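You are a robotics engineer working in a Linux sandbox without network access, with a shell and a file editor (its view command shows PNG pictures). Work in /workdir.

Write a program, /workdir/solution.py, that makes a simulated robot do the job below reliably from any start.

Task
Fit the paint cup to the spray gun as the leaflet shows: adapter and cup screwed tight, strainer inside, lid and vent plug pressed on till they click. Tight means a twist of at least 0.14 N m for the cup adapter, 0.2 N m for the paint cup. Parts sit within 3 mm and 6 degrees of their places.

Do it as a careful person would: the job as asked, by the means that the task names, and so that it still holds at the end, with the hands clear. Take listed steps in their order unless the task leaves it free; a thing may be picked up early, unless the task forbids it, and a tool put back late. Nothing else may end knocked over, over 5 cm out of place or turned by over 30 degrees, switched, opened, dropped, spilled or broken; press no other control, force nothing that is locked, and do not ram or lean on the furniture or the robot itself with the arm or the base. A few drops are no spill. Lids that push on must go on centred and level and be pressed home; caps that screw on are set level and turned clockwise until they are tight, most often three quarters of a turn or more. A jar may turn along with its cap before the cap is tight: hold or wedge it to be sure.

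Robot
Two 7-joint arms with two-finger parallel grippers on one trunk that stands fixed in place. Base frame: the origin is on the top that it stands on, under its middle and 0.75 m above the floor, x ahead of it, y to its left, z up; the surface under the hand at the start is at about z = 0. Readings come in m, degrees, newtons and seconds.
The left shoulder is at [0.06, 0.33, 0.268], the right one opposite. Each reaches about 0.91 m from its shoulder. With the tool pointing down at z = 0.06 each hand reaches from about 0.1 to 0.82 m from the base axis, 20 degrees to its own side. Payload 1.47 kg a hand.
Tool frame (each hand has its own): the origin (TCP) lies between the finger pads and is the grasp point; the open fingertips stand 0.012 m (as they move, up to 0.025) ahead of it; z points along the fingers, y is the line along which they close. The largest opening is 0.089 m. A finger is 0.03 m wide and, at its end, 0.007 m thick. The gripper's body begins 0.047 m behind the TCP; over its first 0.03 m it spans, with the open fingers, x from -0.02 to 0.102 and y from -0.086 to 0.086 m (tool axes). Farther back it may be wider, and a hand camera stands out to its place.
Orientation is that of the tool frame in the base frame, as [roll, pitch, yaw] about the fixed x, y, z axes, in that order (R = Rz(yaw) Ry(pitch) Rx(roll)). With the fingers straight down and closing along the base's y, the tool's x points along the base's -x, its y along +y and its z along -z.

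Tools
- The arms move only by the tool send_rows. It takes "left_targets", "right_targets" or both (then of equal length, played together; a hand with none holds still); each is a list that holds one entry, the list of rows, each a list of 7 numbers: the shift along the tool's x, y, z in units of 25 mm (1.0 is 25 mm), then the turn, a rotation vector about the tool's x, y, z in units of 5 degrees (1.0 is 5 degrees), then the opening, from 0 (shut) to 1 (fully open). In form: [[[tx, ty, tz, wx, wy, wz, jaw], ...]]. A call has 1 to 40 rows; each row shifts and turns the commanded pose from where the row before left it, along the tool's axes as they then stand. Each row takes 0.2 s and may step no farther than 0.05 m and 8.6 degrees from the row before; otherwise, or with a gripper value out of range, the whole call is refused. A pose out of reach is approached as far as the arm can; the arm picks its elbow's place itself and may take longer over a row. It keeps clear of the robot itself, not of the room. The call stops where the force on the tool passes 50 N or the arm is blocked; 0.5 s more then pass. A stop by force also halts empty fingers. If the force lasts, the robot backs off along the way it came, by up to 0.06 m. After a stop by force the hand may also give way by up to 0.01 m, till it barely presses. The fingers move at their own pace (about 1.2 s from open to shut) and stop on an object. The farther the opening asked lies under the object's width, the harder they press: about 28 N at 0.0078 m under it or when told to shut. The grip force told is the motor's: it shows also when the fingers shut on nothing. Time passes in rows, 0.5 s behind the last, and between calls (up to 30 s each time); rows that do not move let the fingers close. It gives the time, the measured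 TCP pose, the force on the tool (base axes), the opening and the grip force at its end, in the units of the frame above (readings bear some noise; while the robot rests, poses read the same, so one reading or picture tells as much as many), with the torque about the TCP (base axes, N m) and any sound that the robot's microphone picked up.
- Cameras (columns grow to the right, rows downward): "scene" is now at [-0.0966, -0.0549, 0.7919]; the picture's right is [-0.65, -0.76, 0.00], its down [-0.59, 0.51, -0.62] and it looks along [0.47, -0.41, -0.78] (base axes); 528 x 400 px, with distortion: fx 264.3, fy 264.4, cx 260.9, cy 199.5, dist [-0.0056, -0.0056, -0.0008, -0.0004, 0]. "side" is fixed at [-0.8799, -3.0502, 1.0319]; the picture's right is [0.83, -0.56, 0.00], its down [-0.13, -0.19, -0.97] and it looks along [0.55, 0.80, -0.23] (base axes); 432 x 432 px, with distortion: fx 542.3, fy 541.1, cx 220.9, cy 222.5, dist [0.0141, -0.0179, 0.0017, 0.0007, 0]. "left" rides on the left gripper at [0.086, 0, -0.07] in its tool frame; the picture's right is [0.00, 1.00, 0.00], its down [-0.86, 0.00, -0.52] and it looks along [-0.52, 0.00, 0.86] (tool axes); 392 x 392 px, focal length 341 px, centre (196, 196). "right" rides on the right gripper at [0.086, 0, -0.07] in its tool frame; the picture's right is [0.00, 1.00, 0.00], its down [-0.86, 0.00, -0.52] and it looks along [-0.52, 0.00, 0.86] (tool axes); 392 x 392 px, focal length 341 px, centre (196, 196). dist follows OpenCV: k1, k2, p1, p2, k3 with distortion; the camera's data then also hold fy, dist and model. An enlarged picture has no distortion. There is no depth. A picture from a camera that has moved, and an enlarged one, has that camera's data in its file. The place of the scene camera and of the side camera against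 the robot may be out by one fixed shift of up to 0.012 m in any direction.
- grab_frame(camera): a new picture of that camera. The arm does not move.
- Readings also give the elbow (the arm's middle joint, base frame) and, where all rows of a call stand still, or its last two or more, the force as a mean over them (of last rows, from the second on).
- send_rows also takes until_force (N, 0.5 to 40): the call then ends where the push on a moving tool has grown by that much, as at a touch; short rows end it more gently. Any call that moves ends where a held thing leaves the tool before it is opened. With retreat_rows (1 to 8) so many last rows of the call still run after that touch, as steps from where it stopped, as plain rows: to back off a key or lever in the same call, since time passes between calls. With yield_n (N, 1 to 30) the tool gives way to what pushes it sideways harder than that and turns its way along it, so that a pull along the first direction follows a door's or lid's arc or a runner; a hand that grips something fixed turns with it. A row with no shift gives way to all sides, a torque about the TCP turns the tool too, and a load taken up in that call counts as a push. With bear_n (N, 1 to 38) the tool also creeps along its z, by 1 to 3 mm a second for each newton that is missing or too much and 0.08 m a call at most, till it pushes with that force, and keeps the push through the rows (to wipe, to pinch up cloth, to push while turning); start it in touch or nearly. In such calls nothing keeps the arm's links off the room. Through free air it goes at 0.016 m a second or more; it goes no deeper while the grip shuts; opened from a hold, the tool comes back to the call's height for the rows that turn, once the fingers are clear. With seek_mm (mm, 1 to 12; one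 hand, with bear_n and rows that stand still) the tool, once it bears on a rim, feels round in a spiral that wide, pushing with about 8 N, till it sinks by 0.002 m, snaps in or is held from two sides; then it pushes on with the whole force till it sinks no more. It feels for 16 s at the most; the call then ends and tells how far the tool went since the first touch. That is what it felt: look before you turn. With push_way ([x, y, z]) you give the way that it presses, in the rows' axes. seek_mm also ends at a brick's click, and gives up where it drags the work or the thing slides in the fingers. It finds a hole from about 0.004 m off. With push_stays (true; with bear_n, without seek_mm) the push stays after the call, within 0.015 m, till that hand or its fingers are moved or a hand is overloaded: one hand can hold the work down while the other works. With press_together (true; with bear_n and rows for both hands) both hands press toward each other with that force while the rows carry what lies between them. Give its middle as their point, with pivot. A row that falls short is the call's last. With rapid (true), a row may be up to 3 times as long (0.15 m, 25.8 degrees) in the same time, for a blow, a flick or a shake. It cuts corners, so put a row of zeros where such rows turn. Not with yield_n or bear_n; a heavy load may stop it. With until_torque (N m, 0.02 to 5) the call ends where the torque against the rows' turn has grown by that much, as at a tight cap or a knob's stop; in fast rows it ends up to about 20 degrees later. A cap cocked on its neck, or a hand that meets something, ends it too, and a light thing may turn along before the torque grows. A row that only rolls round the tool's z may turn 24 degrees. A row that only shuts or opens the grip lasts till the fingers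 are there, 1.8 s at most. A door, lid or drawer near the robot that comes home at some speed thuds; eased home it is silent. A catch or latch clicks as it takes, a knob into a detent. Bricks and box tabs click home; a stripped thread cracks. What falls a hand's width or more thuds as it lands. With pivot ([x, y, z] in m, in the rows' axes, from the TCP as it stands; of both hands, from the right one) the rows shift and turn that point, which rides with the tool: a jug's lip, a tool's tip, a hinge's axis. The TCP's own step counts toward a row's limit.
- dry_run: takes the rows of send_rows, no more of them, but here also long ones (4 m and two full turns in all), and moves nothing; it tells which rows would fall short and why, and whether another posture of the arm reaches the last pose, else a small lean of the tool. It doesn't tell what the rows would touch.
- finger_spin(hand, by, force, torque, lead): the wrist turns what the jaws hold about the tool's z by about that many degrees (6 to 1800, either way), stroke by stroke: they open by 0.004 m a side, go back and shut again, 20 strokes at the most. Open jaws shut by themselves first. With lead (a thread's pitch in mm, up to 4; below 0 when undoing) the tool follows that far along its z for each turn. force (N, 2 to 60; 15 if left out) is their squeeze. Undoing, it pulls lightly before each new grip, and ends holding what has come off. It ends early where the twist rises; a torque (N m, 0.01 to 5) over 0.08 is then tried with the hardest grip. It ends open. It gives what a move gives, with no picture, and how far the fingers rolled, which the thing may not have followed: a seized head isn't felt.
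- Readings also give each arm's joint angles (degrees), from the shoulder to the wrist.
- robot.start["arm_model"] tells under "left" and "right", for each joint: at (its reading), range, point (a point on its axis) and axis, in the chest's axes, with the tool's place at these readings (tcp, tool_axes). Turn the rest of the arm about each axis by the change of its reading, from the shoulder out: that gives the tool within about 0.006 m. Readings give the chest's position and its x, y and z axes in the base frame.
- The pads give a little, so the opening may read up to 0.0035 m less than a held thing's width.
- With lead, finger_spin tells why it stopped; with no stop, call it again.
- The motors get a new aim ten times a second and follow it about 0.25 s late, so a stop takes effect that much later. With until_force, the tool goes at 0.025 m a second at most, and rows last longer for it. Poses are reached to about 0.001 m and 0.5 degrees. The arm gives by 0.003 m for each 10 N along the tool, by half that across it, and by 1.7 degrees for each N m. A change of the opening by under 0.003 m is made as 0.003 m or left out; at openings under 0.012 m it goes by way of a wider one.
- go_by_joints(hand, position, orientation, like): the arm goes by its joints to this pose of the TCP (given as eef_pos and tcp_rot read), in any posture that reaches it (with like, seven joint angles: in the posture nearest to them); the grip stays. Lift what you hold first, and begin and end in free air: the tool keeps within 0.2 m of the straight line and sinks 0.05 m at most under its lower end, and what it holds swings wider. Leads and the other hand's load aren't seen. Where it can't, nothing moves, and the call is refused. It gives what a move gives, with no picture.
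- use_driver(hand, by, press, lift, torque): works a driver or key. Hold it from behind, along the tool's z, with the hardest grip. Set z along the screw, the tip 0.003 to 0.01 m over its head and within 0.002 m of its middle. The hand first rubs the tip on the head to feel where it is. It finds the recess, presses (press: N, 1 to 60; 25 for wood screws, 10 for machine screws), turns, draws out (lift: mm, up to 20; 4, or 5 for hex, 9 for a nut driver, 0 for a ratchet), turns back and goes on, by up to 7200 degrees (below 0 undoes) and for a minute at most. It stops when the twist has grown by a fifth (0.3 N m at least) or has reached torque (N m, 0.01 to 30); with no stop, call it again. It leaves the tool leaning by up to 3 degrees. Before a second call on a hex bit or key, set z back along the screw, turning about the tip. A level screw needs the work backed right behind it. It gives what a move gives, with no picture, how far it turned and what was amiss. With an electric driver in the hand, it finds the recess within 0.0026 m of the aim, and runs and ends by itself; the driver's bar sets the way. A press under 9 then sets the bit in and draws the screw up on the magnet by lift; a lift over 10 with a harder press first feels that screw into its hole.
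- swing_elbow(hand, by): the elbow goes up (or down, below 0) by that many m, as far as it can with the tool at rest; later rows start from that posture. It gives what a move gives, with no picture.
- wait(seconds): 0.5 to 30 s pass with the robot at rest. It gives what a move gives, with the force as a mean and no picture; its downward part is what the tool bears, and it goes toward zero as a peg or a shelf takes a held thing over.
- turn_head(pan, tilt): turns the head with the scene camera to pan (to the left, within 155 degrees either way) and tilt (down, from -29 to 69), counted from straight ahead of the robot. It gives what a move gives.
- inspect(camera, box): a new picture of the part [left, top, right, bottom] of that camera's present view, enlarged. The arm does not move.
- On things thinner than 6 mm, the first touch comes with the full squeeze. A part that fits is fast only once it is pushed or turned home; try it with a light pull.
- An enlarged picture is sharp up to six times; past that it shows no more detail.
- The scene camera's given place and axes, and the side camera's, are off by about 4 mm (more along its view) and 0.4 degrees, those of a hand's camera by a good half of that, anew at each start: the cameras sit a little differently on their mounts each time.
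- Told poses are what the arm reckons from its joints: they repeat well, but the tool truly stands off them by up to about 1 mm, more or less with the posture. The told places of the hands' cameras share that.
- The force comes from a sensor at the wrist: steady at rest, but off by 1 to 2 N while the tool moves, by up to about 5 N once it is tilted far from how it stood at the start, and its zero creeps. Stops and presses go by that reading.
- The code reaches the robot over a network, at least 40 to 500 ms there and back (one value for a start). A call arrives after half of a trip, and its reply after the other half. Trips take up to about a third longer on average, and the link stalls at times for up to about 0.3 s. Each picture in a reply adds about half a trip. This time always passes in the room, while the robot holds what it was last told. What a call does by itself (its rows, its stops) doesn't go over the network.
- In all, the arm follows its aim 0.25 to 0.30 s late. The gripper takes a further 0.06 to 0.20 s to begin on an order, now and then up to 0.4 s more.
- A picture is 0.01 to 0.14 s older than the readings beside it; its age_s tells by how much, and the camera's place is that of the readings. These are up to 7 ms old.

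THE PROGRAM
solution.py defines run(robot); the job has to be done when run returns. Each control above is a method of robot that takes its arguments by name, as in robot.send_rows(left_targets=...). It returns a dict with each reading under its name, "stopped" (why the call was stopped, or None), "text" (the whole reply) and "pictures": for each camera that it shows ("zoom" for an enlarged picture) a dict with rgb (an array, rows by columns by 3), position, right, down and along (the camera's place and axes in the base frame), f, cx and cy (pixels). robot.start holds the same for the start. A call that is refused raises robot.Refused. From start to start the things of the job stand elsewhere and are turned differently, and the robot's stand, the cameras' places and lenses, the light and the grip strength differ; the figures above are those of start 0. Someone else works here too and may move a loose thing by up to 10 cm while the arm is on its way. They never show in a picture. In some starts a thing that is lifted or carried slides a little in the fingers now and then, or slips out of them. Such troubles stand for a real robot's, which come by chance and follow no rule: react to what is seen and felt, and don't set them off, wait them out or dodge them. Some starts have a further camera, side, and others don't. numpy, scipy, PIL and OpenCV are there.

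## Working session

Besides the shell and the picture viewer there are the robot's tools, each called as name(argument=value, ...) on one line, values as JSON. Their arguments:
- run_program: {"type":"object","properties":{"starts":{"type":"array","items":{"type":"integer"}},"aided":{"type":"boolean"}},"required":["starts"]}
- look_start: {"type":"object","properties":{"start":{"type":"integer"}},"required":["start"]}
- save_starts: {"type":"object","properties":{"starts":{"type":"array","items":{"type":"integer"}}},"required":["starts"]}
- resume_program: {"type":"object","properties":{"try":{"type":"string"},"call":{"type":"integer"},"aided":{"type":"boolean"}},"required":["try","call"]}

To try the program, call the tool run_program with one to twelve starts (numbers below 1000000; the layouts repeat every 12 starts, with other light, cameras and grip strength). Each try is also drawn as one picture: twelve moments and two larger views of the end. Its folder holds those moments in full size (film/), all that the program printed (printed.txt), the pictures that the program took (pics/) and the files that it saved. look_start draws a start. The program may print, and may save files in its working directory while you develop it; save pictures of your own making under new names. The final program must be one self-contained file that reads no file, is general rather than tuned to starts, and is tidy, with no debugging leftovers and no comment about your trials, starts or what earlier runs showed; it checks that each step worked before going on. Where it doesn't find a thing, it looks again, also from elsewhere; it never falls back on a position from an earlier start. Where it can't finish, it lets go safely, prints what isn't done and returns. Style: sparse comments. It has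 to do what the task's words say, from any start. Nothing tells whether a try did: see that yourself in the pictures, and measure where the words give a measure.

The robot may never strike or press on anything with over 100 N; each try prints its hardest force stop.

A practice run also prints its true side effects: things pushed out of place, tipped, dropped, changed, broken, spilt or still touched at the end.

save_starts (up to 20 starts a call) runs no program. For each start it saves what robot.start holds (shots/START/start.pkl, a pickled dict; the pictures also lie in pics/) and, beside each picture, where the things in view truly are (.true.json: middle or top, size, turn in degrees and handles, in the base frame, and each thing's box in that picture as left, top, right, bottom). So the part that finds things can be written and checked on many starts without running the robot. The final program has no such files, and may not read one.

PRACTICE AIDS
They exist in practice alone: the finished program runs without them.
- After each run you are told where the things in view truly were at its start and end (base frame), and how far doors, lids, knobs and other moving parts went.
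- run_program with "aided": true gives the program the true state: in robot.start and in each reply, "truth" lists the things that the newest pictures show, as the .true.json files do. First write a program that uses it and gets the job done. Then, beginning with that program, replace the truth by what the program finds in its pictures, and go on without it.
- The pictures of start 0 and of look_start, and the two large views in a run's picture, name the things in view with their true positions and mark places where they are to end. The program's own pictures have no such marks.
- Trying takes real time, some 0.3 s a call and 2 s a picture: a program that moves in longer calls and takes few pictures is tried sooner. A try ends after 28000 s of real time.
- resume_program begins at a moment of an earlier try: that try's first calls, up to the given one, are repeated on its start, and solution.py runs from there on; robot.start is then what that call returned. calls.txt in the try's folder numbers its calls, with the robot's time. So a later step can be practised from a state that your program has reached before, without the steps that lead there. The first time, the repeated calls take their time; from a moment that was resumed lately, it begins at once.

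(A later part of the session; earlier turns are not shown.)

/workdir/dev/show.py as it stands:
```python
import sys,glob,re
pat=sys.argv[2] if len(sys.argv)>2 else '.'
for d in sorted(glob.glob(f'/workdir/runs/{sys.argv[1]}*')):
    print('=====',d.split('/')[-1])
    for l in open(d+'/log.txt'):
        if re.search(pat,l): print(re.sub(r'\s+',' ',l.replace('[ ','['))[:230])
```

```bash
cd /workdir && cat src/b_models.py; cat dev/hooks.py dev/build.py dev/x9.py
```

```text
# ---------------------------------------------------------------- shapes (mm)

ANY, RED, YELLOW, BLUE, GREY, DARK, BOARD, SLATE, PALE = range(9)


class Lines:
    """Straight edges: (from, to, a direction away from the solid, colour)."""

    def __init__(self, lines, middle=(0, 0, 0), spacing=1.0):
        self.middle = np.array(middle) * MM
        rows = []
        for start, end, out, key in lines:
            start, end = np.array(start, float), np.array(end, float)
            count = max(2, int(np.linalg.norm(end - start) / spacing))
            run = (end - start) / count
            rows += [((start + (k + 0.5) * run) * MM, run * MM, out, key) for k in range(count)]
        self.points, self.tangents, self.outs, self.keys = (np.array(v) for v in zip(*rows))

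    def outline(self, eye):
        return facing(eye, self.points, self.tangents, self.outs, self.keys)


def loop(corners, z, key):
    """The edges round a level polygon whose corners run anticlockwise."""
    corners = np.array([(x, y, z) for x, y in corners], float)
    return [(a, b, unit(np.cross(b - a, Z)), key) for a, b in zip(corners, np.roll(corners, -1, 0))]


def rectangle(x, y):
    return [(x[0], y[0]), (x[1], y[0]), (x[1], y[1]), (x[0], y[1])]


def facing(eye, points, tangents, outs, keys):
    """Outline points with normals square to the line of sight, and their lengths as seen."""
    normals = np.cross(tangents, unit(points - eye))
    lengths = np.linalg.norm(normals, axis=1)
    normals = unit(normals) * np.where((normals * outs).sum(1) < 0, -1, 1)[:, None]
    return points, normals, keys, lengths


def tip_of(opening):
    """How far the fingertips stand ahead of the TCP."""
    return np.sqrt(0.055 ** 2 - (opening / 2 - 0.009) ** 2) - 0.030


class Turned:
    """A solid of revolution: profile corners (z, radius, colour of the face that follows)."""

    def __init__(self, profile, spacing=0.8):
        self.z, self.r = (np.array([corner[k] for corner in profile]) * MM for k in (0, 1))
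        self.colours = np.array([corner[2] for corner in profile])
        self.height, self.radius = self.z.max(), self.r.max()
        self.middle = Z * (self.z.min() + self.height) / 2
        self.spacing = spacing * MM
        rings = []
        for z, r in zip(self.z, self.r):
            if r > 0:
                count = int(2 * np.pi * r / self.spacing)
                a = np.arange(count) * 2 * np.pi / count
                out = np.stack([np.cos(a), np.sin(a), 0 * a], 1)
                rings.append(np.hstack([r * out + z * Z, np.cross(Z, out) * self.spacing]))
        self.rings = np.vstack(rings)

    def cast(self, eye, rays):
        """Distance to and colour of the first face that each ray meets."""
        z0, z1, r0, r1 = self.z[:-1], self.z[1:], self.r[:-1], self.r[1:]
        flat = z0 == z1
        slope = (r1 - r0) / np.where(flat, 1, z1 - z0)
        dz, at_eye = rays[:, 2:], r0 + slope * (eye[2] - z0)
        a = 1 - dz ** 2 - (slope * dz) ** 2
        b = rays[:, :2] @ eye[:2, None] - at_eye * slope * dz
        with np.errstate(all="ignore"):
            root = np.sqrt(b * b - a * (eye[:2] @ eye[:2] - at_eye ** 2))
            t = np.where(flat, (z0 - eye[2]) / dz, np.stack([(-b - root) / a, (-b + root) / a]))
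            r = np.hypot(eye[0] + t * rays[:, :1], eye[1] + t * rays[:, 1:2])
            within = np.where(flat, (r - r0) * (r - r1), (eye[2] + t * dz - z0) * (eye[2] + t * dz - z1)) <= 0
        t = np.where(within, t, np.inf).min(0)
        return t.min(1), np.where(np.isfinite(t.min(1)), self.colours[t.argmin(1)], -1)

    def outline(self, eye):
        pieces = [self.rings]
        away, bearing = np.hypot(eye[0], eye[1]), np.arctan2(eye[1], eye[0])
        for z0, z1, r0, r1 in zip(self.z, self.z[1:], self.r, self.r[1:]):
            at_eye = r0 + (r1 - r0) * (eye[2] - z0) / max(z1 - z0, 1e-9)
            if z1 - z0 > MM and abs(at_eye) < away:
                count = int((z1 - z0) / self.spacing) + 1
                for a in bearing + np.arccos(at_eye / away) * np.array([-1, 1]):
                    out = np.array([np.cos(a), np.sin(a), 0])
                    start, run = r0 * out + z0 * Z, ((r1 - r0) * out + (z1 - z0) * Z) / count
                    points = start + (np.arange(count) + 0.5)[:, None] * run
                    pieces.append(np.hstack([points, np.tile(run, (count, 1))]))
        points, tangents = np.hsplit(np.vstack(pieces), 2)
        _, normals, _, lengths = facing(eye, points, tangents, points - self.middle, None)
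        far = np.linalg.norm(points - eye, axis=1)
        (t_in, inner), (t_out, outer) = (self.cast(eye, unit(points + k * 0.15 * MM * normals - eye))
                                         for k in (-1, 1))
        seen = self.cast(eye, unit(points - eye))[0] > far - 0.3 * MM
        seen &= np.maximum(t_in, t_out) > far - 0.3 * MM
        differ = (inner != outer) & (inner != ANY) & (outer != ANY)
        vivid = [np.isin(side, (RED, YELLOW, BLUE)) & differ for side in (inner, outer)]
        keys = np.where(vivid[0], inner, np.where(vivid[1], outer, ANY))
        normals = normals * np.where(vivid[1] & ~vivid[0], -1, 1)[:, None]
        lengths = lengths * np.where(inner == outer, 0.5, 1)
        return points[seen], normals[seen], keys[seen], lengths[seen]


class Block:
    """A box, or with is_round a cylinder about z, grown by pad."""

    def __init__(self, T, half, is_round=False, pad=0.0):
        self.T, self.half, self.is_round, self.pad = T, np.array(half, float), is_round, pad
        self.inverse = inverse(T)

    def moved(self, T):
        return Block(T @ self.T, self.half, self.is_round, self.pad)

    def grown(self, by):
        return Block(self.T, self.half, self.is_round, self.pad + by)

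    def distance(self, points):
        local = np.abs(apply(self.inverse, points))
        if self.is_round:
            local[..., 0], local[..., 1] = np.hypot(local[..., 0], local[..., 1]), 0
        x, y, z = (local[..., k] - self.half[k] for k in range(3))
        outside = np.sqrt(np.maximum(x, 0) ** 2 + np.maximum(y, 0) ** 2 + np.maximum(z, 0) ** 2)
        return outside + np.minimum(np.maximum(np.maximum(x, y), z), 0) - self.pad

    def entry(self, eye, rays, margin):
        """How far each ray runs before it enters."""
        normals = np.array([heading(a) for a in range(0, 180, 30 if self.is_round or self.pad else 90)] + [Z])
        if self.pad:
            normals = np.vstack([normals, unit(normals[:6:2] + Z), unit(normals[:6:2] - Z)])
        half = self.half[[0] * 6 + [2]] if self.is_round else np.abs(normals) @ self.half
        half = half + self.pad + margin
        start, run = normals @ apply(self.inverse, eye), rays @ (self.T[:3, :3] @ normals.T) + 1e-12
        middle, reach = -start / run, half / np.abs(run)
        near, far = (middle - reach).max(-1), (middle + reach).min(-1)
        return np.where((near < far) & (near > 0), near, np.inf)


def box(x, y, z):
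    spans = np.array([x, y, z]) * MM
    return Block(pose(spans.mean(1)), np.ptp(spans, axis=1) / 2)


def post(radius, z, x=0.0, y=0.0):
    return Block(pose(np.array([x, y, np.mean(z)]) * MM), np.array([radius, radius, np.ptp(z) / 2]) * MM, True)


def rod(start, end, radius):
    start, end = np.array(start), np.array(end)
    return Block(pose((start + end) / 2, swing(Z, end - start)), Z * np.linalg.norm(end - start) / 2, pad=radius)


def placed(blocks, T):
    return [block.moved(T) for block in blocks]


def away(blocks, points):
    return np.min([block.distance(points) for block in blocks], 0)


def room(blocks, points, radii=0.0):
    """The least gap between the blocks and each set of balls, (..., n, 3) with radii (n); at most 5 cm."""
    least = np.full(points.shape[:-1], 0.05) + radii
    flat = points.reshape(-1, 3)
    if len(flat):
        low, high = flat.min(0), flat.max(0)
        middle, extent = (low + high) / 2, np.linalg.norm(high - low) / 2 + np.max(radii) + 0.05
        for block in blocks:
            if block.distance(middle) < extent:
                least = np.minimum(least, block.distance(points))
    return (least - radii).min(-1)


class Part:
    """A part, with z up as mounted from its lowest point.

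    The heights of that point over the inlet are: where it meets the part below, where it is safely
    in, where it rests loose, and its seat. A sure sighting has this share of its outline on edges.
    """

    def __init__(self, name, colour, profile, bulk, grip, heights, sure=0.69, twist=0.0, click=False):
        self.name, self.colour, self.sure, self.twist, self.click = name, colour, sure, twist, click
        self.profile, self.paint = profile, colour if colour in (RED, YELLOW, BLUE) else GREY
        self.shape = Turned(profile, 0.8 if max(r for _, r, _ in profile) < 20 else 1.6)
        self.blocks = [post(r, (z0, z1)) for z0, z1, r in bulk]
        self.grip, self.width = np.array(grip[:2]) * MM, 2 * grip[2] * MM
        self.entry, self.inside, self.rest, self.seat = np.array(heights) * MM
        around = np.array([heading(a) for a in range(0, 360, 20)])
        self.skin = np.vstack([(around * r + Z * z) * MM for z0, z1, r in bulk
                               for z in np.linspace(z0, z1, 2 + int((z1 - z0) / 15))])


ADAPTER = Part("cup adapter", BLUE,
               [(0, 0, GREY), (0, 5.7, GREY), (7.7, 5.7, BLUE), (7.7, 12.25, BLUE), (23.4, 12.25, BLUE),
                (23.4, 7.7, GREY), (32.4, 8, GREY), (32.4, 5.85, GREY), (31.6, 5, GREY), (23.4, 5, BLUE),
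                (23.4, 0, BLUE)],
               bulk=[(0, 8, 5.7), (8, 24, 12.4), (24, 33, 8.1)], grip=(8, 24, 12.4),
               heights=(0, -1.5, -3, -7.6), sure=0.56, twist=0.14)
STRAINER = Part("paint strainer", YELLOW,
                [(1, 0, GREY), (1, 4.45, GREY), (4.7, 4.45, YELLOW), (5.4, 4.45, GREY), (11.7, 4.45, YELLOW),
                 (12.5, 4.45, GREY), (17.7, 4.45, YELLOW), (19.1, 4.45, YELLOW), (19.1, 6.75, YELLOW),
                 (20.4, 6.75, YELLOW), (20.4, 5.45, YELLOW), (32.5, 5.45, ANY), (32.5, 0, ANY)],
                bulk=[(0, 19, 4.5), (19, 20.5, 6.8), (20.5, 33, 5.5)], grip=(21, 33, 5.5),
                heights=(25, 14, 6, 6), sure=0.62)
CUP = Part("paint cup", PALE,
           [(0, 0, GREY), (0, 11, GREY), (12, 11, GREY), (27.8, 28.1, GREY), (83.9, 28.1, GREY), (83.9, 26, GREY),
            (28, 26, GREY), (14, 8, GREY), (14, 0, GREY)],
           bulk=[(0, 14, 12), (14, 21, 20), (21, 84, 28)], grip=(30, 84, 28),
           heights=(39, 27, 21, 16), twist=0.2)
LID = Part("cup lid", SLATE,
           [(0, 0, DARK), (0, 30.1, DARK), (11.4, 30.1, DARK), (11.4, 7.55, DARK), (15, 7.55, DARK), (15, 4.3, DARK),
            (13.9, 3.2, DARK), (9, 3.2, DARK), (9, 0, DARK)],
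           bulk=[(0, 11.5, 30.3), (11.5, 15, 7.6)], grip=(0, 11.5, 30.3),
           heights=(100, 95, 92, 91), click=True)
PLUG = Part("vent plug", RED,
            [(0.2, 0, RED), (0.2, 2, RED), (1.2, 2.95, RED), (7.2, 2.95, RED), (7.2, 7.37, RED), (17.7, 7.37, RED),
             (19, 6.3, RED), (19, 0, RED)],
            bulk=[(0, 7, 3), (7, 19, 7.5)], grip=(7, 19, 7.5),
            heights=(106, 103.5, 100, 99), click=True)
PARTS = [ADAPTER, STRAINER, CUP, LID, PLUG]

# The gun's frame has its origin in the inlet's mouth and the nozzle towards -x.
INLET_HEIGHT = 168 * MM
INLET = Turned([(-12.5, 9.5, GREY), (0, 9.5, GREY), (0, 7.15, GREY), (-1, 6.15, GREY), (-12.8, 6.15, GREY),
                (-12.8, 0, GREY)], 0.6)
GUN_BLOCKS = [box((-48, 88), (-50, 50), (-168, -156)),
              Block(pose([0.059, 0, -0.098], turn(Y, -6.4)), [0.016, 0.013, 0.058]),
              box((8, 40), (-6, 6), (-99, -40)), box((-29, 67), (-12.5, 12.5), (-41, -13)),
              box((20, 67), (-12, 12), (-41, -3)), box((67, 88), (-7, 7), (-39, -6)), box((31, 60), (-3, 3), (-3, 12)),
              post(9.5, (-13, 0)), box((-48, -28), (-17, 17), (-44, -10)), box((-58, -48), (-5, 5), (-40, -14))]

GUN_LINES = Lines(loop(rectangle((-47.5, 87.5), (-50, 50)), -156, GREY), (20, 0, -156), 3)

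BOARD_TOP = 8 * MM
HOLDERS = [(-128.5, 45.8, 11, 6, 10), (-128.4, -39.1, 9.5, 4.7, 21), (-50.5, -65.1, 8.3, 3.3, 9),
           (123.2, 56.8, 16.5, 11.5, 10)]
BOARD_BLOCKS = [box((-155, 155), (-90, 90), (-30, 0))] + [post(r, (-1, h), x, y) for x, y, r, _, h in HOLDERS]

BOARD_LINES = Lines(loop(rectangle((-155, 155), (-90, 90)), 0, BOARD) + [
    line for x, y, _, bore, height in HOLDERS
    for line in loop([(x, y) + bore * heading(a)[:2] for a in range(0, 360, 30)], height, DARK)], spacing=3)

TABLE = box((-3000, 3000), (-3000, 3000), (-500, 0))
MAST = [post(54, (0, 55)), post(40, (50, 90)), box((-110, 73), (-27, 27), (83, 108)),
        rod([-0.01, 0, 0.11], [-0.15, 0, 0.72], 0.022), box((-190, -60), (-90, 90), (700, 830))]


CAMERA = pose([0.086, 0, -0.07], turn(Y, -31.15) @ turn(Z, 90))
WIDEST = 0.0887
# Sections of the gripper's body: distance behind the TCP, half thickness, half width, squareness.
HOUSING = np.array([(47, 20, 50, 6), (62, 23, 53, 5), (85, 27, 53, 3.5), (120, 33, 49, 2.5), (150, 38, 44, 2.2),
                    (170, 39, 39, 2)])


def hand_blocks(opening):
    """The hand in tool axes: the fingers, and what lies behind them."""
    half, tip = opening / 2 / MM, tip_of(opening) / MM
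    knuckle = 54 + 34 * (opening / 0.089) ** 0.8
    fingers = []
    for side in (-1, 1):
        fingers += [box((-16, 16), (side * half, side * (half + 7)), (tip - 39, tip)),
                    box((-9, 9), (side * (half + 7), side * (half + 13.5)), (tip - 39, tip - 8)),
                    box((-15, 15), (side * (half + 1), side * (half + 17)), (-50, tip - 38))]
    return fingers, [box((-9, 9), (-knuckle, knuckle), (-85, tip - 54)),
                     box((-28, 28), (-53, 53), (-95, -47)), box((-37, 37), (-52, 52), (-160, -95)),
                     box((-59, -30), (-19, 19), (-121, -79)), box((30, 80), (-6, 6), (-127, -85)),
                     box((72, 113), (-17, 17), (-100, -64))]


def finger_lines(opening):
    """The fingers' edges that the hand's own camera sees, in tool axes."""
    half, tip = opening / 2 / MM + 0.05, tip_of(opening) / MM
    lines = []
    for s in (-1, 1):
        back = s * (half + 6.77)
        lines += [((-11, s * half, tip - 1.44), (11, s * half, tip - 1.44), -s * Y, DARK),
                  ((-13.97, s * half, tip - 33), (-13.97, s * half, tip - 5), -s * Y, DARK),
                  ((16.53, back, tip - 12), (16.53, back, tip - 4), s * Y, DARK),
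                  ((15.53, s * (half + 2.6), tip - 1.51), (15.53, s * (half + 5.3), tip - 1.51), Z, DARK)]
    return Lines(lines, CAMERA[:3, 3] / MM, 0.7)


def surface(blocks, spacing):
    """Points all over the faces of boxes."""
    points = []
    for block in blocks:
        grid = np.array(list(itertools.product(*(np.linspace(-h, h, 2 + int(2 * h / spacing)) for h in block.half))))
        points.append(apply(block.T, grid[(np.abs(grid) > block.half - 1e-9).any(1)]))
    return np.vstack(points)


def housing(opening, spacing):
    """Points all over the gripper's body and knuckles."""
    back = np.linspace(47, 170, 2 + int(123 * MM / spacing))[:, None]
    a, b, n = (np.interp(back, HOUSING[:, 0], HOUSING[:, k]) for k in (1, 2, 3))
    around = np.linspace(0, 2 * np.pi, 4 * int(0.1 / spacing), endpoint=False)
    x, y = np.cos(around), np.sin(around)
    size = (np.abs(x) ** n + np.abs(y) ** n) ** (-1 / n)
    rings = np.dstack([a * size * x, b * size * y, -back + 0 * x])
    half, tip, share = opening / 2 / MM, tip_of(opening) / MM, opening / WIDEST
    bends = [(half + 13, tip - 40), (half + 32, tip - 55), (53 + 35 * share ** 0.8, -36 - 30 * share ** 1.25),
             (53, -52 - 36 * share ** 0.6)]
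    knuckles = [(x, side * y, z) for start, end in zip(bends, bends[1:]) for x in (-8, 8) for side in (-1, 1)
                for y, z in np.linspace(start, end, 2 + int(0.04 / spacing))]
    return np.vstack([*rings, rings[0] * [0.4, 0.4, 1], knuckles]) * MM


def hand_balls(opening, fine, load=np.zeros((0, 3))):
    """The hand and its load as points in tool axes, with the gap that each should keep."""
    fingers, body = hand_blocks(opening)
    fingers, spacing = surface(fingers, 0.0055 if fine else 0.022), 0.011 if fine else 0.025
    body = np.vstack([housing(opening, spacing), surface(body[3:], spacing)])
    gaps = np.array([0.7, 3.5, 2] if fine else [6, 11, 8]) * MM
    return np.vstack([fingers, body, load]), np.repeat(gaps, [len(fingers), len(body), len(load)])


# ---- dev hooks
import time, pickle, traceback, os
np.set_printoptions(precision=2,suppress=True,linewidth=200)
LOG=open('log.txt','w'); T0=time.time(); NCALL=[0]; NPIC=[0]; TRUTH={}
def note(*a):
    print(f'[{NCALL[0]} {time.time()-T0:.0f}s]',*a,file=LOG); LOG.flush()
def pp(T): return f"{T[:3,3]*1000} z{T[:3,2]}"
class Spy:
    def __init__(s,r): s._r=r; s.start=r.start; s.Refused=r.Refused; s.full=open('full.txt','w')
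    def __getattr__(s,name):
        def f(**kw):
            short={k:(v if not k.endswith('targets') else (len(v[0]),np.sum(v[0],0)[:6]*[25,25,25,5,5,5],round(v[0][0][6],3))) for k,v in kw.items()}
            try: r=getattr(s._r,name)(**kw)
            except s._r.Refused as e:
                note('REFUSED',name,e,np.round(kw.get('like',0))); raise
            NCALL[0]+=1
            print(f'--- {NCALL[0]} {name} {short}\n'+r['text'],file=s.full); s.full.flush()
            for t in r.get('truth') or []: TRUTH[t['name']]=t
            if r.get('stopped') and not(kw.get('until_force') in(3,5) and 'as much as' in r['stopped']): note(name,'stopped:',r['stopped'][:110])
            for k in r:
                if 'sound' in k or 'heard' in k: note(name,k,r[k])
            if name=='go_by_joints':
                e=np.array(r[kw['hand']+'_joint angles'])-kw['like']
                if np.abs(e).max()>6: note('joint miss',e)
            return r
        return f
def draw(fit,i,gamma=0.75):
    v=fit.views[i]; im=(255*(v.rgb[:,:,::-1]/255.)**gamma).astype('u1').copy()
    o=fit.outline(i)
    for (u,w),k in zip(o[4],o[2]):
        cv2.circle(im,(int(round(u*16)),int(round(w*16))),10,(0,255,0) if k else (255,0,255),-1,cv2.LINE_AA,4)
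    return im
def show(tag,fit,T=None):
    os.makedirs('fits',exist_ok=True); NPIC[0]+=1
    cv2.imwrite(f'fits/{NPIC[0]:02d}_{tag}.jpg',np.hstack([draw(fit,i) for i in range(len(fit.views))]))
    note('fit',NPIC[0],tag,f'share {fit.share:.2f}',np.array(fit.shares),pp(fit.T),'moved',fit.moved[:3]*1000,np.degrees(fit.moved[3:6]))
def wrap(owner,name,after):
    g=owner if isinstance(owner,dict) else None
    f=g[name] if g is not None else getattr(owner,name)
    def w(*a,**k):
        t=time.process_time()
        try: r=f(*a,**k)
        except Trouble as e:
            note(name,'TROUBLE',e); raise
        after(r,a,time.process_time()-t); return r
    if g is not None: g[name]=w
    else: setattr(owner,name,w)
G=globals()
def _id(r,a,t):
    show('id_'+a[0].name[-4:].strip(),r); note('   colour',colouring(a[0],r.T,a[1]),'spot',a[2]*1000,'centre',apply(r.T,a[0].shape.middle)*1000,'tilt',round(angle(r.T[:3,2],Z),1),f'{t:.1f}s')
    os.makedirs('data',exist_ok=True); pickle.dump((a[0].name,[(dict(rgb=v.rgb,f=v.f,cx=v.centre[0]+.5,cy=v.centre[1]+.5),v.T,v.white,v.front[::4,::4]) for v in a[1]],a[2],[(b.T,b.half) for b in a[3]]),open(f'data/id{NPIC[0]:02d}.pkl','wb'))
wrap(G,'identify',_id)
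wrap(G,'find_board',lambda r,a,t:note('board',None if r is None else pp(r),f'{t:.1f}s'))
wrap(G,'find_gun',lambda r,a,t:note('gun',None if r is None else (r[:3,3]*1000,r[:3,0]),f'{t:.1f}s'))
wrap(G,'plan_grasp',lambda r,a,t:note('grasp',None if r is None else f'{r.cost:.2f} {r.pick.arm.side} {r.lean} hold {r.hold[:3,3]*1000} gape {r.gape*1000:.0f} pick {r.pick.cost:.2f} {pp(r.pick.T)} {np.degrees(r.pick.q).round()}',f'{t:.1f}s'))
wrap(Chain,'route',lambda r,a,t:t>2 and note('route',len(r),f'{t:.1f}s'))
wrap(Arm,'calibrate',lambda r,a,t:note('calibrated',a[0].side,(inverse(CAMERA)@a[0].mount)[:3,3]*1000))
wrap(Arm,'follow',lambda r,a,t:0)
wrap(Arm,'reach',lambda r,a,t:0)
wrap(Cell,'face',lambda r,a,t:0)
_balance=View.balance
def _b(s,w): s.white=np.array(w); _balance(s,w)
View.balance=_b
_run=run
def run(robot):
    try: _run(Spy(robot))
    except Exception:
        note(traceback.format_exc()); print('CRASH',traceback.format_exc()[-200:])
    note('end')
import sys,inspect
def _bf(r,a,t):
    fr=[f.function for f in inspect.stack(0)[2:6]]; tag=[f for f in fr if f not in('sight','w')][0]
    if tag=='held_fit': return
    show(tag,r); nm=[p.name for p in PARTS if p.shape is a[0]]
    if nm and nm[0] in TRUTH: note('    err',(apply(r.T,a[0].middle)-TRUTH[nm[0]]['centre'])*1000,'tilt',round(angle(r.T[:3,2],Z),1),TRUTH[nm[0]]['tilt'])
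    os.makedirs('data',exist_ok=True)
    pickle.dump(dict(tag=tag,name=nm[0] if nm else None,profile=list(zip(a[0].z/MM,a[0].r/MM,a[0].colours)),views=[(dict(rgb=v.rgb,f=v.f,cx=v.centre[0]+.5,cy=v.centre[1]+.5),v.T,v.white,v.front[::4,::4].astype('f2')) for v in a[1]],T=a[2],spread=a[3],axes=a[4] if len(a)>4 else np.eye(3),fit=r.T,truth=dict(TRUTH)),open(f'data/f{NPIC[0]:02d}.pkl','wb'))
wrap(G,'best_fit',_bf)
wrap(G,'plan_vantage',lambda r,a,t:note('vantage',None if r is None else (a[0].chain.forward(r)[0][0][:3,3]-a[1][:3,3])*1000))
for _n in ('pick','lay','insert','fasten','bring','screw','press','sight_load','sight_stack','check_on_gun','locate','survey','fetch'):
    wrap(Job,_n,lambda r,a,t,_n=_n:_n in('pick','lay','insert','fasten') and note('== done',_n,*[x.name for x in a if isinstance(x,Part)]))
JOB=[None]; _init=Job.__init__
def _i(s,r): _init(s,r); JOB[0]=s
Job.__init__=_i
_call=Arm.call
def _c(s,name,**k):
    r=_call(s,name,**k); j=JOB[0]
    if name=='finger_spin': note('spin',k['by'],'rolled',r.get('fingers rolled'),'strokes',r.get('strokes'),s.T[:3,3]*1000,s.torque)
    elif j and j.gun is not None and (k.get('until_force') in(3,5) or 'bear_n' in k):
        w=(inverse(j.gun)@s.T@s.hold)[:3,3] if s.part else apply(inverse(j.gun)@s.T,tip_of(s.opening)*Z)
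        note('touch',{a:b for a,b in k.items() if a in('bear_n','seek_mm')},'load' if s.part else 'tip',w*1000,'F',s.force,'M',s.torque)
        if 'seek_mm' in k: tail(r)
    return r
Arm.call=_c
for _n in ('mount','take_stock'):
    wrap(Job,_n,lambda r,a,t:save(a[0],f's{NCALL[0]}.pkl'))
wrap(G,'plan_put',lambda r,a,t:t>1.5 and note('put',r and round(r.cost,2),f'{t:.1f}s'))
def state(a,tag=''): note(tag,'T',a.T[:3,3]*1000,'F',a.force,'M',a.torque,'open',round(a.opening*1000,1))
def tail(r): note('   text:',' | '.join(l for l in r['text'].split('\n') if not l.startswith(('left_','right_','chest','head pan','left joints','right joints'))))
def save(job,name='state.pkl'):
    pickle.dump(dict(middle=job.middle,board=job.board,gun=job.gun,places={p.name:P for p,P in job.places.items()},fitted=[p.name for p in job.fitted],heights={p.name:h for p,h in job.heights.items()},arms={a.side:(a.mount,a.white,a.calibrated,a.gape,a.part and a.part.name,a.hold) for a in job.arms}),open(name,'wb')); note('saved',name)
def restore(robot,name):
    d=pickle.load(open(name,'rb')); job=Job(robot); N={p.name:p for p in PARTS}; N[None]=None
    job.middle,job.board,job.gun=d['middle'],d['board'],d['gun']; job.places={N[k]:v for k,v in d['places'].items()}; job.fitted=[N[k] for k in d['fitted']]; job.heights={N[k]:v for k,v in d.get('heights',{}).items()}
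    for a in job.arms:
        a.mount,a.white,a.calibrated,a.gape,p,a.hold=d['arms'][a.side]; a.part=N[p]; a.settled=False
    return job
def truth(*names): note('truth',[(n,TRUTH[n]['centre'],TRUTH[n]['yaw'],TRUTH[n]['tilt']) for n in names if n in TRUTH])
def _hf(r,a,t):
    show('held'+('_slid' if r.prior[2]<1e5 else ''),r); nm=[p.name for p in PARTS if p.shape is a[0]][0]
    if nm in TRUTH: note('    err',(apply(r.T,a[0].middle)-TRUTH[nm]['centre'])*1000,'tilt',round(angle(r.T[:3,2],Z),1),TRUTH[nm]['tilt'],f'{t:.1f}s')
    pickle.dump(dict(tag='sight_load',name=nm,views=[(dict(rgb=v.rgb,f=v.f,cx=v.centre[0]+.5,cy=v.centre[1]+.5),v.T,v.white,v.front[::4,::4].astype('f2')) for v in [a[1]]],T=a[2],axes=a[3][:3,:3],fit=r.T,truth=dict(TRUTH)),open(f'data/f{NPIC[0]:02d}.pkl','wb'))
wrap(G,'held_fit',_hf)
wrap(Arm,'trust_touch',lambda r,a,t:note('trust_touch',a[1]*1000))
wrap(G,'plan_rescue',lambda r,a,t:note('rescue',r and (round(r.cost,2),r.pick.arm.side,r.lean,r.gape,pp(r.pick.T)),f'{t:.1f}s'))
wrap(G,'plan_push',lambda r,a,t:note('push',r and (r[0].arm.side,pp(r[0].T),r[0].T[:3,0],'shift',r[1]*1000),f'{t:.1f}s'))
wrap(Job,'nudge',lambda r,a,t:note('== done nudge'))
import glob,sys
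src=''.join(open(f).read() for f in sorted(glob.glob('/workdir/src/[a-z]_*.py'))).rstrip()+'\n'
for extra in sys.argv[1:]: src+='\n\n'+open(f'/workdir/dev/{extra}.py').read()
open('/workdir/solution.py','w').write(src); compile(src,'solution.py','exec'); print(len(src.splitlines()),'lines')
def run(robot):
    t=robot.start['time']; job=restore(robot,'/workdir/runs/022_start23/s460.pkl' if t>850 else '/workdir/runs/022_start22/s367.pkl')
    job.plan_relay=lambda part:Job.plan(job,part,job.rests(part,[0 if part is LID else 90]),ANY_LEANS)
    for part in PARTS:
        if part not in job.fitted: job.mount(part)
    job.withdraw()
```

```bash
cd /workdir && cat src/c_vision.py src/g_find.py
```

```text
# ---------------------------------------------------------------- pictures

def camera_of(picture):
    axes = np.array([picture["right"], picture["down"], picture["along"]]).T
    return pose(picture["position"], Rotation.from_matrix(axes).as_matrix())


class View:
    """A picture with its camera, as log brightness and colour maps."""

    def __init__(self, picture, T, white=(0, 0)):
        self.T, self.eye = T, T[:3, 3]
        self.f = picture["f"]
        self.centre = np.array([picture["cx"], picture["cy"]]) - 0.5
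        self.rgb = picture["rgb"]
        self.size = np.array(self.rgb.shape[1::-1])
        self.front = np.full(self.rgb.shape[:2], 9, np.float32)
        self.balance(white)

    def balance(self, white):
        log = np.log(cv2.GaussianBlur(self.rgb.astype(np.float32), (0, 0), 0.8) + 6)
        self.light = log.mean(2)
        self.a = a = log[..., 0] - log[..., 1] - np.float32(white[0])
        self.b = b = log[..., 1] - log[..., 2] - np.float32(white[1])
        grey = 1 - ramp(a + b, 0.1, 0.4)
        yellow = ramp(b - a, 0.22, 0.75)
        above = self.light - np.median(self.light)
        self.maps = {
            RED: ramp(a - b, 0.2, 0.9), YELLOW: yellow, BLUE: ramp(-a - b, 0.15, 1.0),
            GREY: grey, DARK: -0.8 * self.light, BOARD: ramp(b - a, -0.02, 0.1) * (1 - grey) * (1 - yellow),
            SLATE: grey * ramp(-above, 0.1, 0.35), PALE: grey * ramp(above, 0.15, 0.45),
            ANY: np.dstack([self.light, 1.3 * a, 1.3 * b])}

    def project(self, points):
        local = (np.asarray(points) - self.eye) @ self.T[:3, :3]
        depth = np.maximum(local[..., 2], 1e-3)
        return self.centre + self.f * local[..., :2] / depth[..., None], depth

    def ray(self, uv):
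        return unit((uv - self.centre) / self.f @ self.T[:3, :2].T + self.T[:3, 2])

    def on_level(self, uv, z):
        ray = self.ray(uv)
        return self.eye + ray * (z - self.eye[2]) / np.minimum(ray[..., 2:], -1e-3)

    def hide(self, blocks, margin=0.0):
        """Notes how far each line of sight runs before it meets one of the blocks."""
        rays = self.ray(np.dstack(np.meshgrid(*(np.arange(1.5, n, 4) for n in self.size))))
        front = np.min([block.entry(self.eye, rays, margin) for block in blocks], 0).clip(0, 9).astype(np.float32)
        front = cv2.resize(cv2.erode(front, np.ones((3, 3))), tuple(self.size), interpolation=cv2.INTER_NEAREST)
        self.front = np.minimum(self.front, front)
        return self

    def shows(self, points):
        uv, depth = self.project(points)
        return (depth > 0.02) & (self.sample(self.front, uv) * ((uv > 1) & (uv < self.size - 2)).all(-1) > np.linalg.norm(points - self.eye, axis=-1) - 2 * MM)

    def sample(self, image, uv, border=cv2.BORDER_CONSTANT):
        grid = np.float32(uv).reshape(-1, uv.shape[-2], 2)
        values = cv2.remap(np.float32(image), grid, None, cv2.INTER_LINEAR, borderMode=border)
        return values.reshape(uv.shape[:-1] + image.shape[2:])

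    def edges(self, uv, normal, keys, reach):
        """Edge strength, 0 to 1, along each outward normal from -reach to reach pixels."""
        steps = np.arange(-reach - 1, reach + 2)
        side = normal[:, ::-1] * [1, -1]
        line = uv[:, None] + steps[:, None] * normal[:, None]
        strength = np.zeros((len(uv), 2 * reach + 1))
        for key in set(keys):
            rows = keys == key
            values = sum(self.sample(self.maps[key], line[rows] + k * side[rows, None], cv2.BORDER_REPLICATE)
                         for k in (-1.5, 0, 1.5)) / 3
            drop = values[:, :-2] - values[:, 2:]
            strength[rows] = np.linalg.norm(drop, axis=2) if key == ANY else np.maximum(drop, 0)
        return strength ** 2 / (strength ** 2 + 0.12 ** 2), strength


class Fit:
    """Pulls the outline of a model onto the edges of one or more views."""

    def __init__(self, model, views, T, spread, axes=np.eye(3), slack=0.7 * MM):
        self.models = model if isinstance(model, list) else [model] * len(views)
        self.views, self.T, self.axes = views, T, axes
        self.moved = np.zeros(6 + 2 * len(views))
        loose = [slack * (len(views) > 1) + 1e-6] * (2 * len(views))
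        self.prior = np.concatenate([spread[:3], np.radians(spread[3:]), loose]) ** -2.0

    def outline(self, index):
        view = self.views[index]
        points, normals, keys, lengths = self.models[index].outline(apply(inverse(self.T), view.eye))
        points, normals = apply(self.T, points), normals @ self.T[:3, :3].T
        uv, depth = view.project(points)
        scale = view.f / depth
        uv = uv + self.moved[6 + 2 * index:8 + 2 * index] * scale[:, None]
        seen = view.shows(points) if len(uv) else np.zeros(0, bool)
        flat = normals @ view.T[:3, :2]
        stretch = scale / np.linalg.norm(flat, axis=1)
        return [v[seen] for v in (points, normals, keys, lengths, uv, unit(flat), scale, stretch)]

    def nudge(self, change):
        self.moved[:len(change)] += change
        middle = apply(self.T, self.models[0].middle)
        spin = Rotation.from_rotvec(self.axes @ change[3:6]).as_matrix()
        self.T = pose(middle + self.axes @ change[:3] + spin @ (self.T[:3, 3] - middle), spin @ self.T[:3, :3])
        return self

    def step(self, blur):
        middle = apply(self.T, self.models[0].middle)
        rows, offsets, weights, widths = [], [], [], []
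        for index, view in enumerate(self.views):
            points, normals, keys, _, uv, flat, scale, stretch = self.outline(index)
            if len(points) < 5:
                continue
            width = max(blur * scale.mean(), 1.3)
            reach = int(min(2.5 * width + 1, 60))
            strength, raw = view.edges(uv, flat, keys, reach)
            steps = np.arange(-reach, reach + 1)
            peak = (raw[:, 1:-1] >= raw[:, :-2]) & (raw[:, 1:-1] >= raw[:, 2:])
            liking = peak * (strength * np.exp(-0.5 * (steps / width) ** 2))[:, 1:-1]
            each, best = np.arange(len(uv)), liking.argmax(1) + 1
            left, top, right = (raw[each, best + k] for k in (-1, 0, 1))
            offsets.append(steps[best] + np.clip(0.5 * (right - left) / (2 * top - left - right + 1e-6), -1, 1))
            weights.append(strength[each, best] * peak[each, best - 1])
            widths.append(np.full(len(uv), max(0.4 * width, 0.6)))
            row = np.zeros((len(uv), len(self.moved)))
            row[:, :3] = normals @ self.axes * stretch[:, None]
            row[:, 3:6] = np.cross(points - middle, normals) @ self.axes * stretch[:, None]
            row[:, 6 + 2 * index:8 + 2 * index] = flat * scale[:, None]
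            rows.append(row)
        if not rows:
            return
        J, offsets, weights, widths = (np.concatenate(v) for v in (rows, offsets, weights, widths))
        change = np.zeros(len(self.moved))
        for _ in range(4):
            w = weights / (widths ** 2 + (offsets - J @ change) ** 2) / 8
            change = np.linalg.solve((J.T * w) @ J + np.diag(self.prior),
                                     (J.T * w) @ offsets - self.prior * self.moved)
        self.nudge(change)

    def refine(self, start, end=0.2 * MM, steps=9):
        for blur in np.geomspace(start, end, steps):
            self.step(blur)
        return self

    def judge(self, blur=0.2 * MM):
        """Sets share, the part of the outline that lies on edges, and score, its length less the rest."""
        found = total = 0.0
        self.shares = []
        for index, view in enumerate(self.views):
            _, _, keys, lengths, uv, flat, scale, _ = self.outline(index)
            if len(uv) < 5:
                continue
            reach = int(max(blur * scale.mean(), 1))
            strength = view.edges(uv, flat, keys, reach)[0]
            strength = strength * np.exp(-0.5 * (np.arange(-reach, reach + 1) / (0.8 * reach + 0.5)) ** 2)
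            hit = strength.max(1) @ lengths
            self.shares.append(hit / lengths.sum())
            found, total = found + hit, total + lengths.sum()
        self.share, self.score, self.length = found / (total + 1e-9), found - 0.35 * total, total
        return self

    def strain(self):
        return 0.006 * self.prior @ self.moved ** 2


def best_fit(shape, views, T, spread, axes=np.eye(3)):
    """The best of several fits that begin round about T. The spread is in mm and degrees along the axes."""
    spread = np.array(spread) * [MM, MM, MM, 1, 1, 1]
    fits = [Fit(shape, views, T, spread, axes).refine(2.5 * MM).judge()]
    for shift in np.vstack([views[0].T[:3, :2].T, -views[0].T[:3, :2].T]) @ axes:
        change = np.append(shift * np.minimum(spread[:3], 2.5 * MM), np.zeros(3))
        fits.append(Fit(shape, views, T, spread, axes).nudge(change).refine(1.2 * MM, steps=7).judge())
    return max(fits, key=lambda fit: fit.share - fit.strain())


def held_fit(shape, view, T, tool):
    """The fit of a shape held between pads that face along the tool's y: as it sat, or else slid and turned."""
    def axes_along(direction):
        y = tool[:3, 1]
        x = unit(np.cross(y, direction) + 1e-3 * tool[:3, 0])
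        return np.array([x, y, np.cross(x, y)]).T

    sight, falling = axes_along(apply(T, shape.middle) - view.eye), axes_along(-Z)
    fits = [Fit(shape, [view], T, [2 * MM, 0.3 * MM, 8 * MM, 0.3, 9, 0.3], falling)
            .nudge(np.append(sight[:, 0] @ falling * slide * MM, np.radians([0, tilt, 0]))).refine(1.5 * MM).judge()
            for slide in range(-15, 16, 3) for tilt in (-12, 0, 12)]
    kept = best_fit(shape, [view], T, [0.8, 0.3, 0.25, 0.3, 1.5, 0.3], sight)
    return max(fits + [kept], key=lambda fit: fit.score / (kept.length + 1e-6) - fit.strain() + 0.05 * (fit is kept))


# ---------------------------------------------------------------- finding things in pictures

TABLE_TINT, BOARD_TINT = np.array([0.27, 0.25]), np.array([0.16, 0.28])
PITCH = 2.5 * MM


def grid(middle, half):
    steps = np.arange(-round(half / PITCH), round(half / PITCH) + 1) * PITCH
    return np.dstack(np.meshgrid(middle[0] + steps, middle[1] + steps, middle[2:], indexing="ij"))


def tint(views, points):
    """The median colour that the views show at these points."""
    colours = np.vstack([view.sample(view.maps[ANY], view.project(points)[0])[view.shows(points)] for view in views])
    return np.median(colours[:, 1:], 0) / 1.3 if len(colours) > 50 else None


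def mosaic(views, key, points):
    """How much of a colour the views show, on average, at each point of a level grid."""
    shown = np.array([view.shows(points) for view in views])
    values = np.array([view.sample(view.maps[key], view.project(points)[0]) for view in views])
    return np.float32((shown * values).sum(0) / np.maximum(shown.sum(0), 1))


def matches(views, middle, half, layers, yaws=(0,), count=1):
    """The best (score, pose) for a pattern of layers (colour, block, rim), each at its block's height."""
    points, scores = grid(middle, half), 0
    for key, block, rim in layers:
        image = mosaic(views, key, points + block.T[2, 3] * Z)
        patch = grid(block.T[2, 3] * Z, np.linalg.norm(np.abs(block.T[:2, 3]) + block.half[:2]) + rim)
        stencils = [(far < 0, (far > 3 * MM) & (far < rim)) for far in (block.distance(patch @ turn(Z, yaw))
                                                                        for yaw in yaws)]
        scores += np.array([cv2.filter2D(image, -1, np.float32(a / a.sum() - b / b.sum()),
                                         borderType=cv2.BORDER_CONSTANT) for a, b in stencils]) / len(layers)
    best, which, found = scores.max(0), scores.argmax(0), []
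    for _ in range(count):
        peak = np.unravel_index(best.argmax(), best.shape)
        found.append((best[peak], pose(points[peak], turn(Z, yaws[which[peak]]))))
        best[np.linalg.norm(points - points[peak], axis=2) < 0.03 + layers[0][1].half[0]] = -1
    return found


def find_board(views, middle):
    """The board's pose, or None."""
    score, T = matches(views, middle, 0.45, [(BOARD, box((-155, 155), (-90, 90), (-1, 1)), 0.03)], range(0, 180, 4))[0]
    fits = [Fit(BOARD_LINES, views, T @ pose(axes=turn(Z, yaw)), [0.01, 0.01, 1e-4, 0.01, 0.01, 3], slack=MM)
            .refine(5 * MM, MM).judge(MM) for yaw in (0, 180)]
    best = max(fits, key=lambda fit: fit.score)
    return best.T if score > 0.3 and best.share > 0.35 else None


def find_gun(views, middle):
    """The pose of the gun's inlet, or None."""
    layers = [(SLATE, box((-47, 87), (-50, 50), (-157, -155)), 0.02), (BLUE, box((-45, -28), (-16, 16), (-20, -18)), 0.012),
              (BLUE, box((75, 87), (-6, 6), (-11, -9)), 0.012)]
    score, T = matches(views, middle * [1, 1, 0] + (BOARD_TOP + INLET_HEIGHT) * Z, 0.35, layers, range(0, 360, 4))[0]
    fit = Fit(GUN_LINES, views, T, [0.01, 0.01, 1e-4, 0.01, 0.01, 3], slack=MM).refine(4 * MM, MM).judge(MM)
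    return fit.T if score > 0.3 and fit.share > 0.3 else None


def spots(views, part, middle, half):
    """Places, the likeliest first, where the part's colour shows in about its size."""
    radius = part.width / 2 / MM
    height = 14 if part is LID else radius + 6
    found = matches(views, middle + height * MM * Z, half,
                    [(part.colour, post(radius, (-1, 1)), (radius / 2 + 12) * MM)], count=5)
    return [(score, T[:3, 3]) for score, T in found if score > 0.12]


def lowered(part, P, supports):
    """The pose at which the part rests on the supports."""
    for _ in range(3):
        P = shifted(P, -Z * room(supports, apply(P, part.shape.rings[::3, :3])))
    return P


def colouring(part, P, views):
    """How well the part's colour shows where it should."""
    ring = [0.4 * part.width * heading(a) + z * Z for a in range(0, 360, 45)
            for z in part.grip.mean() + np.ptp(part.grip) * np.array([-0.35, 0, 0.35])]
    return np.mean([view.sample(view.maps[part.paint], view.project(apply(P, ring))[0]) for view in views])


def filling(part, P, view, offsets):
    """How well the part's colour fills its outline, for each shift of its pose."""
    steps = np.linspace(-0.6, 0.6, 25) * np.hypot(part.shape.height, part.width)
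    points = apply(P, part.grip.mean() * Z) + np.array(list(itertools.product(steps, steps))) @ view.T[:3, :2].T
    colours = part.shape.cast(apply(inverse(P), view.eye), unit(points - view.eye) @ P[:3, :3])[1]
    inside = colours >= 0 if part.paint == GREY else np.isin(colours, (part.paint, ANY))
    points = points + offsets[:, None]
    values = (view.sample(view.maps[part.paint], view.project(points)[0]) - 0.5) * view.shows(points)
    return values @ inside / (inside.sum() + 1)


def identify(part, views, spot, supports):
    """The best fit of the part near a spot, however it lies."""
    fits, offsets = [], grid(np.zeros(3), 0.015 + part.width / 6).reshape(-1, 3)
    for tilt, yaw in [(0, 0), (180, 0)] + list(itertools.product((50, 90, 130), range(0, 360, 30))):
        axes = turn(Z, yaw) @ turn(Y, tilt)
        P = lowered(part, pose(spot + 0.05 * Z - axes[:, 2] * part.grip.mean(), axes), supports)
        liking = sum(filling(part, P, view, offsets) for view in views) - 2 * np.linalg.norm(offsets, axis=1)
        fit = Fit(part.shape, views, shifted(P, offsets[liking.argmax()]), [4 * MM] * 2 + [2 * MM] + [10] * 3)
        fits.append(fit.refine(MM + part.width / 12, 0.6 * MM, 5).judge(0.5 * MM))
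    fits.sort(key=lambda fit: -fit.score)
    fits = [fit.refine(MM).judge() for fit in fits[:4]]
    P = max(fits, key=lambda fit: fit.score).T
    for bearing in range(0, 360, 60):
        fit = Fit(part.shape, views, P, [4 * MM] * 3 + [20] * 3, P[:3, :3])
        fits.append(fit.nudge(np.append([0, 0, 0], 0.35 * heading(bearing))).refine(2 * MM).judge())
    return max(fits, key=lambda fit: fit.score)
```

```bash
cd /workdir && python dev/show.py 026 'push|grasp|TROUBLE|stopped|colour' | cut -c1-220 | head -50; cat dev/t44.py dev/t43.py
```

```text
===== 026_start23
[0 0s] grasp None 0.1s 
[0 1s] grasp None 0.2s 
[0 3s] push ('right', '[205.02 -267.33 38.41] z[-0.26 0.68 -0.68]', array([0.97, 0.18, -0.18]), 'shift', array([22.5 , -38.97, 0. ])) 2.5s 
[22 35s] send_rows stopped: stopped in row 7 (right hand): the force on the tool changed by as much as was asked; the commanded pose now l 
[47 71s] colour 0.9150219 spot [229.61 -285.97 16.72] centre [223.9 -272.36 15.55] tilt 90.6 2.3s 
[47 71s] grasp None 0.1s 
[47 71s] grasp None 0.2s 
[47 74s] push ('right', '[205.45 -267.53 38.42] z[-0.26 0.68 -0.68]', array([0.97, 0.18, -0.18]), 'shift', array([22.5 , -38.97, 0. ])) 2.6s 
[64 104s] send_rows stopped: stopped in row 7 (right hand): the force on the tool changed by as much as was asked; the commanded pose now l 
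[76 121s] colour 0.97682714 spot [229.17 -285.53 16.21] centre [224.98 -272.9 17.45] tilt 91.3 2.1s 
[76 121s] grasp None 0.1s 
[76 121s] grasp None 0.2s 
[76 123s] push ('right', '[210.83 -272.5 44.38] z[-0.01 0.73 -0.68]', array([0.97, -0.16, -0.18]), 'shift', array([ 7.81, -44.32, 0. ])) 2.3s 
[95 150s] send_rows stopped: stopped in row 4 (right hand): the force on the tool changed by as much as was asked; the commanded pose now l 
[117 183s] colour 0.0 spot [231.74 -314.54 17.5 ] centre [257.63 -293.76 9.38] tilt 109.7 2.1s 
[117 183s] fetch TROUBLE the vent plug has rolled away 
[146 225s] colour 0.8781193 spot [219.45 -274.33 13.5 ] centre [219.41 -272.05 15.44] tilt 90.9 2.2s 
[146 225s] grasp None 0.1s 
[146 225s] grasp None 0.2s 
[146 227s] push ('right', '[211.1 -268.2 47.72] z[0.06 0.73 -0.68]', array([-0.3 , 0.66, 0.68]), 'shift', array([ 7.81, -44.32, 0. ])) 1.9s 
[166 255s] send_rows stopped: stopped in row 6 (right hand): the force on the tool changed by as much as was asked; the commanded pose now l 
[192 287s] colour 0.8878336 spot [220.33 -283.5 16.58] centre [219.01 -272.18 15.07] tilt 91.0 2.0s 
[192 287s] grasp None 0.1s 
[192 287s] grasp None 0.2s 
[192 289s] push ('right', '[210.57 -268.32 47.72] z[0.06 0.73 -0.68]', array([-0.3 , 0.66, 0.68]), 'shift', array([ 7.81, -44.32, 0. ])) 1.9s 
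[207 315s] send_rows stopped: stopped in row 6 (right hand): the force on the tool changed by as much as was asked; the commanded pose now l 
[238 354s] colour 0.91845816 spot [219.73 -284.47 16.83] centre [219.08 -273.25 15.93] tilt 90.7 2.1s 
[238 355s] grasp None 0.1s 
[238 355s] grasp None 0.2s 
[238 357s] push ('right', '[209.88 -276.09 43.88] z[-0.26 0.75 -0.61]', array([0.93, 0.04, -0.35]), 'shift', array([ 7.81, -44.32, 0. ])) 2.2s 
[252 384s] send_rows stopped: stopped in row 5 (right hand): the force on the tool changed by as much as was asked; the commanded pose now l 
[271 413s] colour 0.88121337 spot [219.71 -282.48 15.9 ] centre [219.92 -273.51 15.13] tilt 90.9 2.2s 
[271 413s] grasp None 0.1s 
[271 414s] grasp None 0.2s 
[271 415s] push ('right', '[211.56 -269.39 47.73] z[0.06 0.73 -0.68]', array([-0.3 , 0.66, 0.68]), 'shift', array([ 7.81, -44.32, 0. ])) 1.9s 
[298 465s] send_rows stopped: stopped in row 6 (right hand): the force on the tool changed by as much as was asked; the commanded pose now l 
[326 516s] colour 0.8854971 spot [220.41 -285.36 16.5 ] centre [220.39 -274.16 15.36] tilt 90.9 2.1s 
[326 516s] grasp None 0.1s 
[326 516s] grasp None 0.2s 
[326 518s] push ('right', '[211.83 -269.86 47.73] z[0.06 0.73 -0.68]', array([-0.3 , 0.66, 0.68]), 'shift', array([ 7.81, -44.32, 0. ])) 1.7s 
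[348 556s] send_rows stopped: stopped in row 6 (right hand): the force on the tool changed by as much as was asked; the commanded pose now l 
[371 599s] colour 0.91686743 spot [221.1 -285.38 16.33] centre [220.31 -275.43 15.6 ] tilt 90.8 2.1s 
[371 599s] fetch TROUBLE the vent plug cannot be taken where it lies 
[398 648s] colour 0.93066454 spot [218.08 -277.96 13.5 ] centre [220.46 -275.28 15.71] tilt 90.8 1.9s 
[398 648s] grasp None 0.1s 
[398 648s] grasp None 0.2s 
[398 650s] push ('right', '[212. -271.01 47.76] z[0.06 0.73 -0.68]', array([-0.3 , 0.66, 0.68]), 'shift', array([ 7.81, -44.32, 0. ])) 1.7s 
[417 690s] send_rows stopped: stopped in row 7 (right hand): the force on the tool changed by as much as was asked; the commanded pose now l 
[450 752s] colour 0.8929634 spot [220.51 -287.26 16.79] centre [220.85 -276.02 14.91] tilt 90.8 1.9s 
__name__='x'; A=__import__('sys').argv[1:]; exec(open('/workdir/dev/t13.py').read())
for a in A:
    run,st,k=a.split(':'); job=load_job(int(run.split('start')[1]),f'runs/{run}/{st}.pkl'); t=time.time(); r=job.plan_nudge(PARTS[int(k)])
    print(a,r and (r[0].arm.side,r[0].cost,r[0].T[:3,3],r[0].T[:3,2],r[0].T[:3,0],r[1]*1000),time.time()-t)
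import sys; A=sys.argv[1:]; sys.argv=['x','']
exec(open('/workdir/dev/t28.py').read())
for a in A:
    run,st,k=a.split(':'); job=load_job(int(run.split('start')[1]),f'runs/{run}/{st}.pkl'); print('==',a); full(job,PARTS[int(k)])
```

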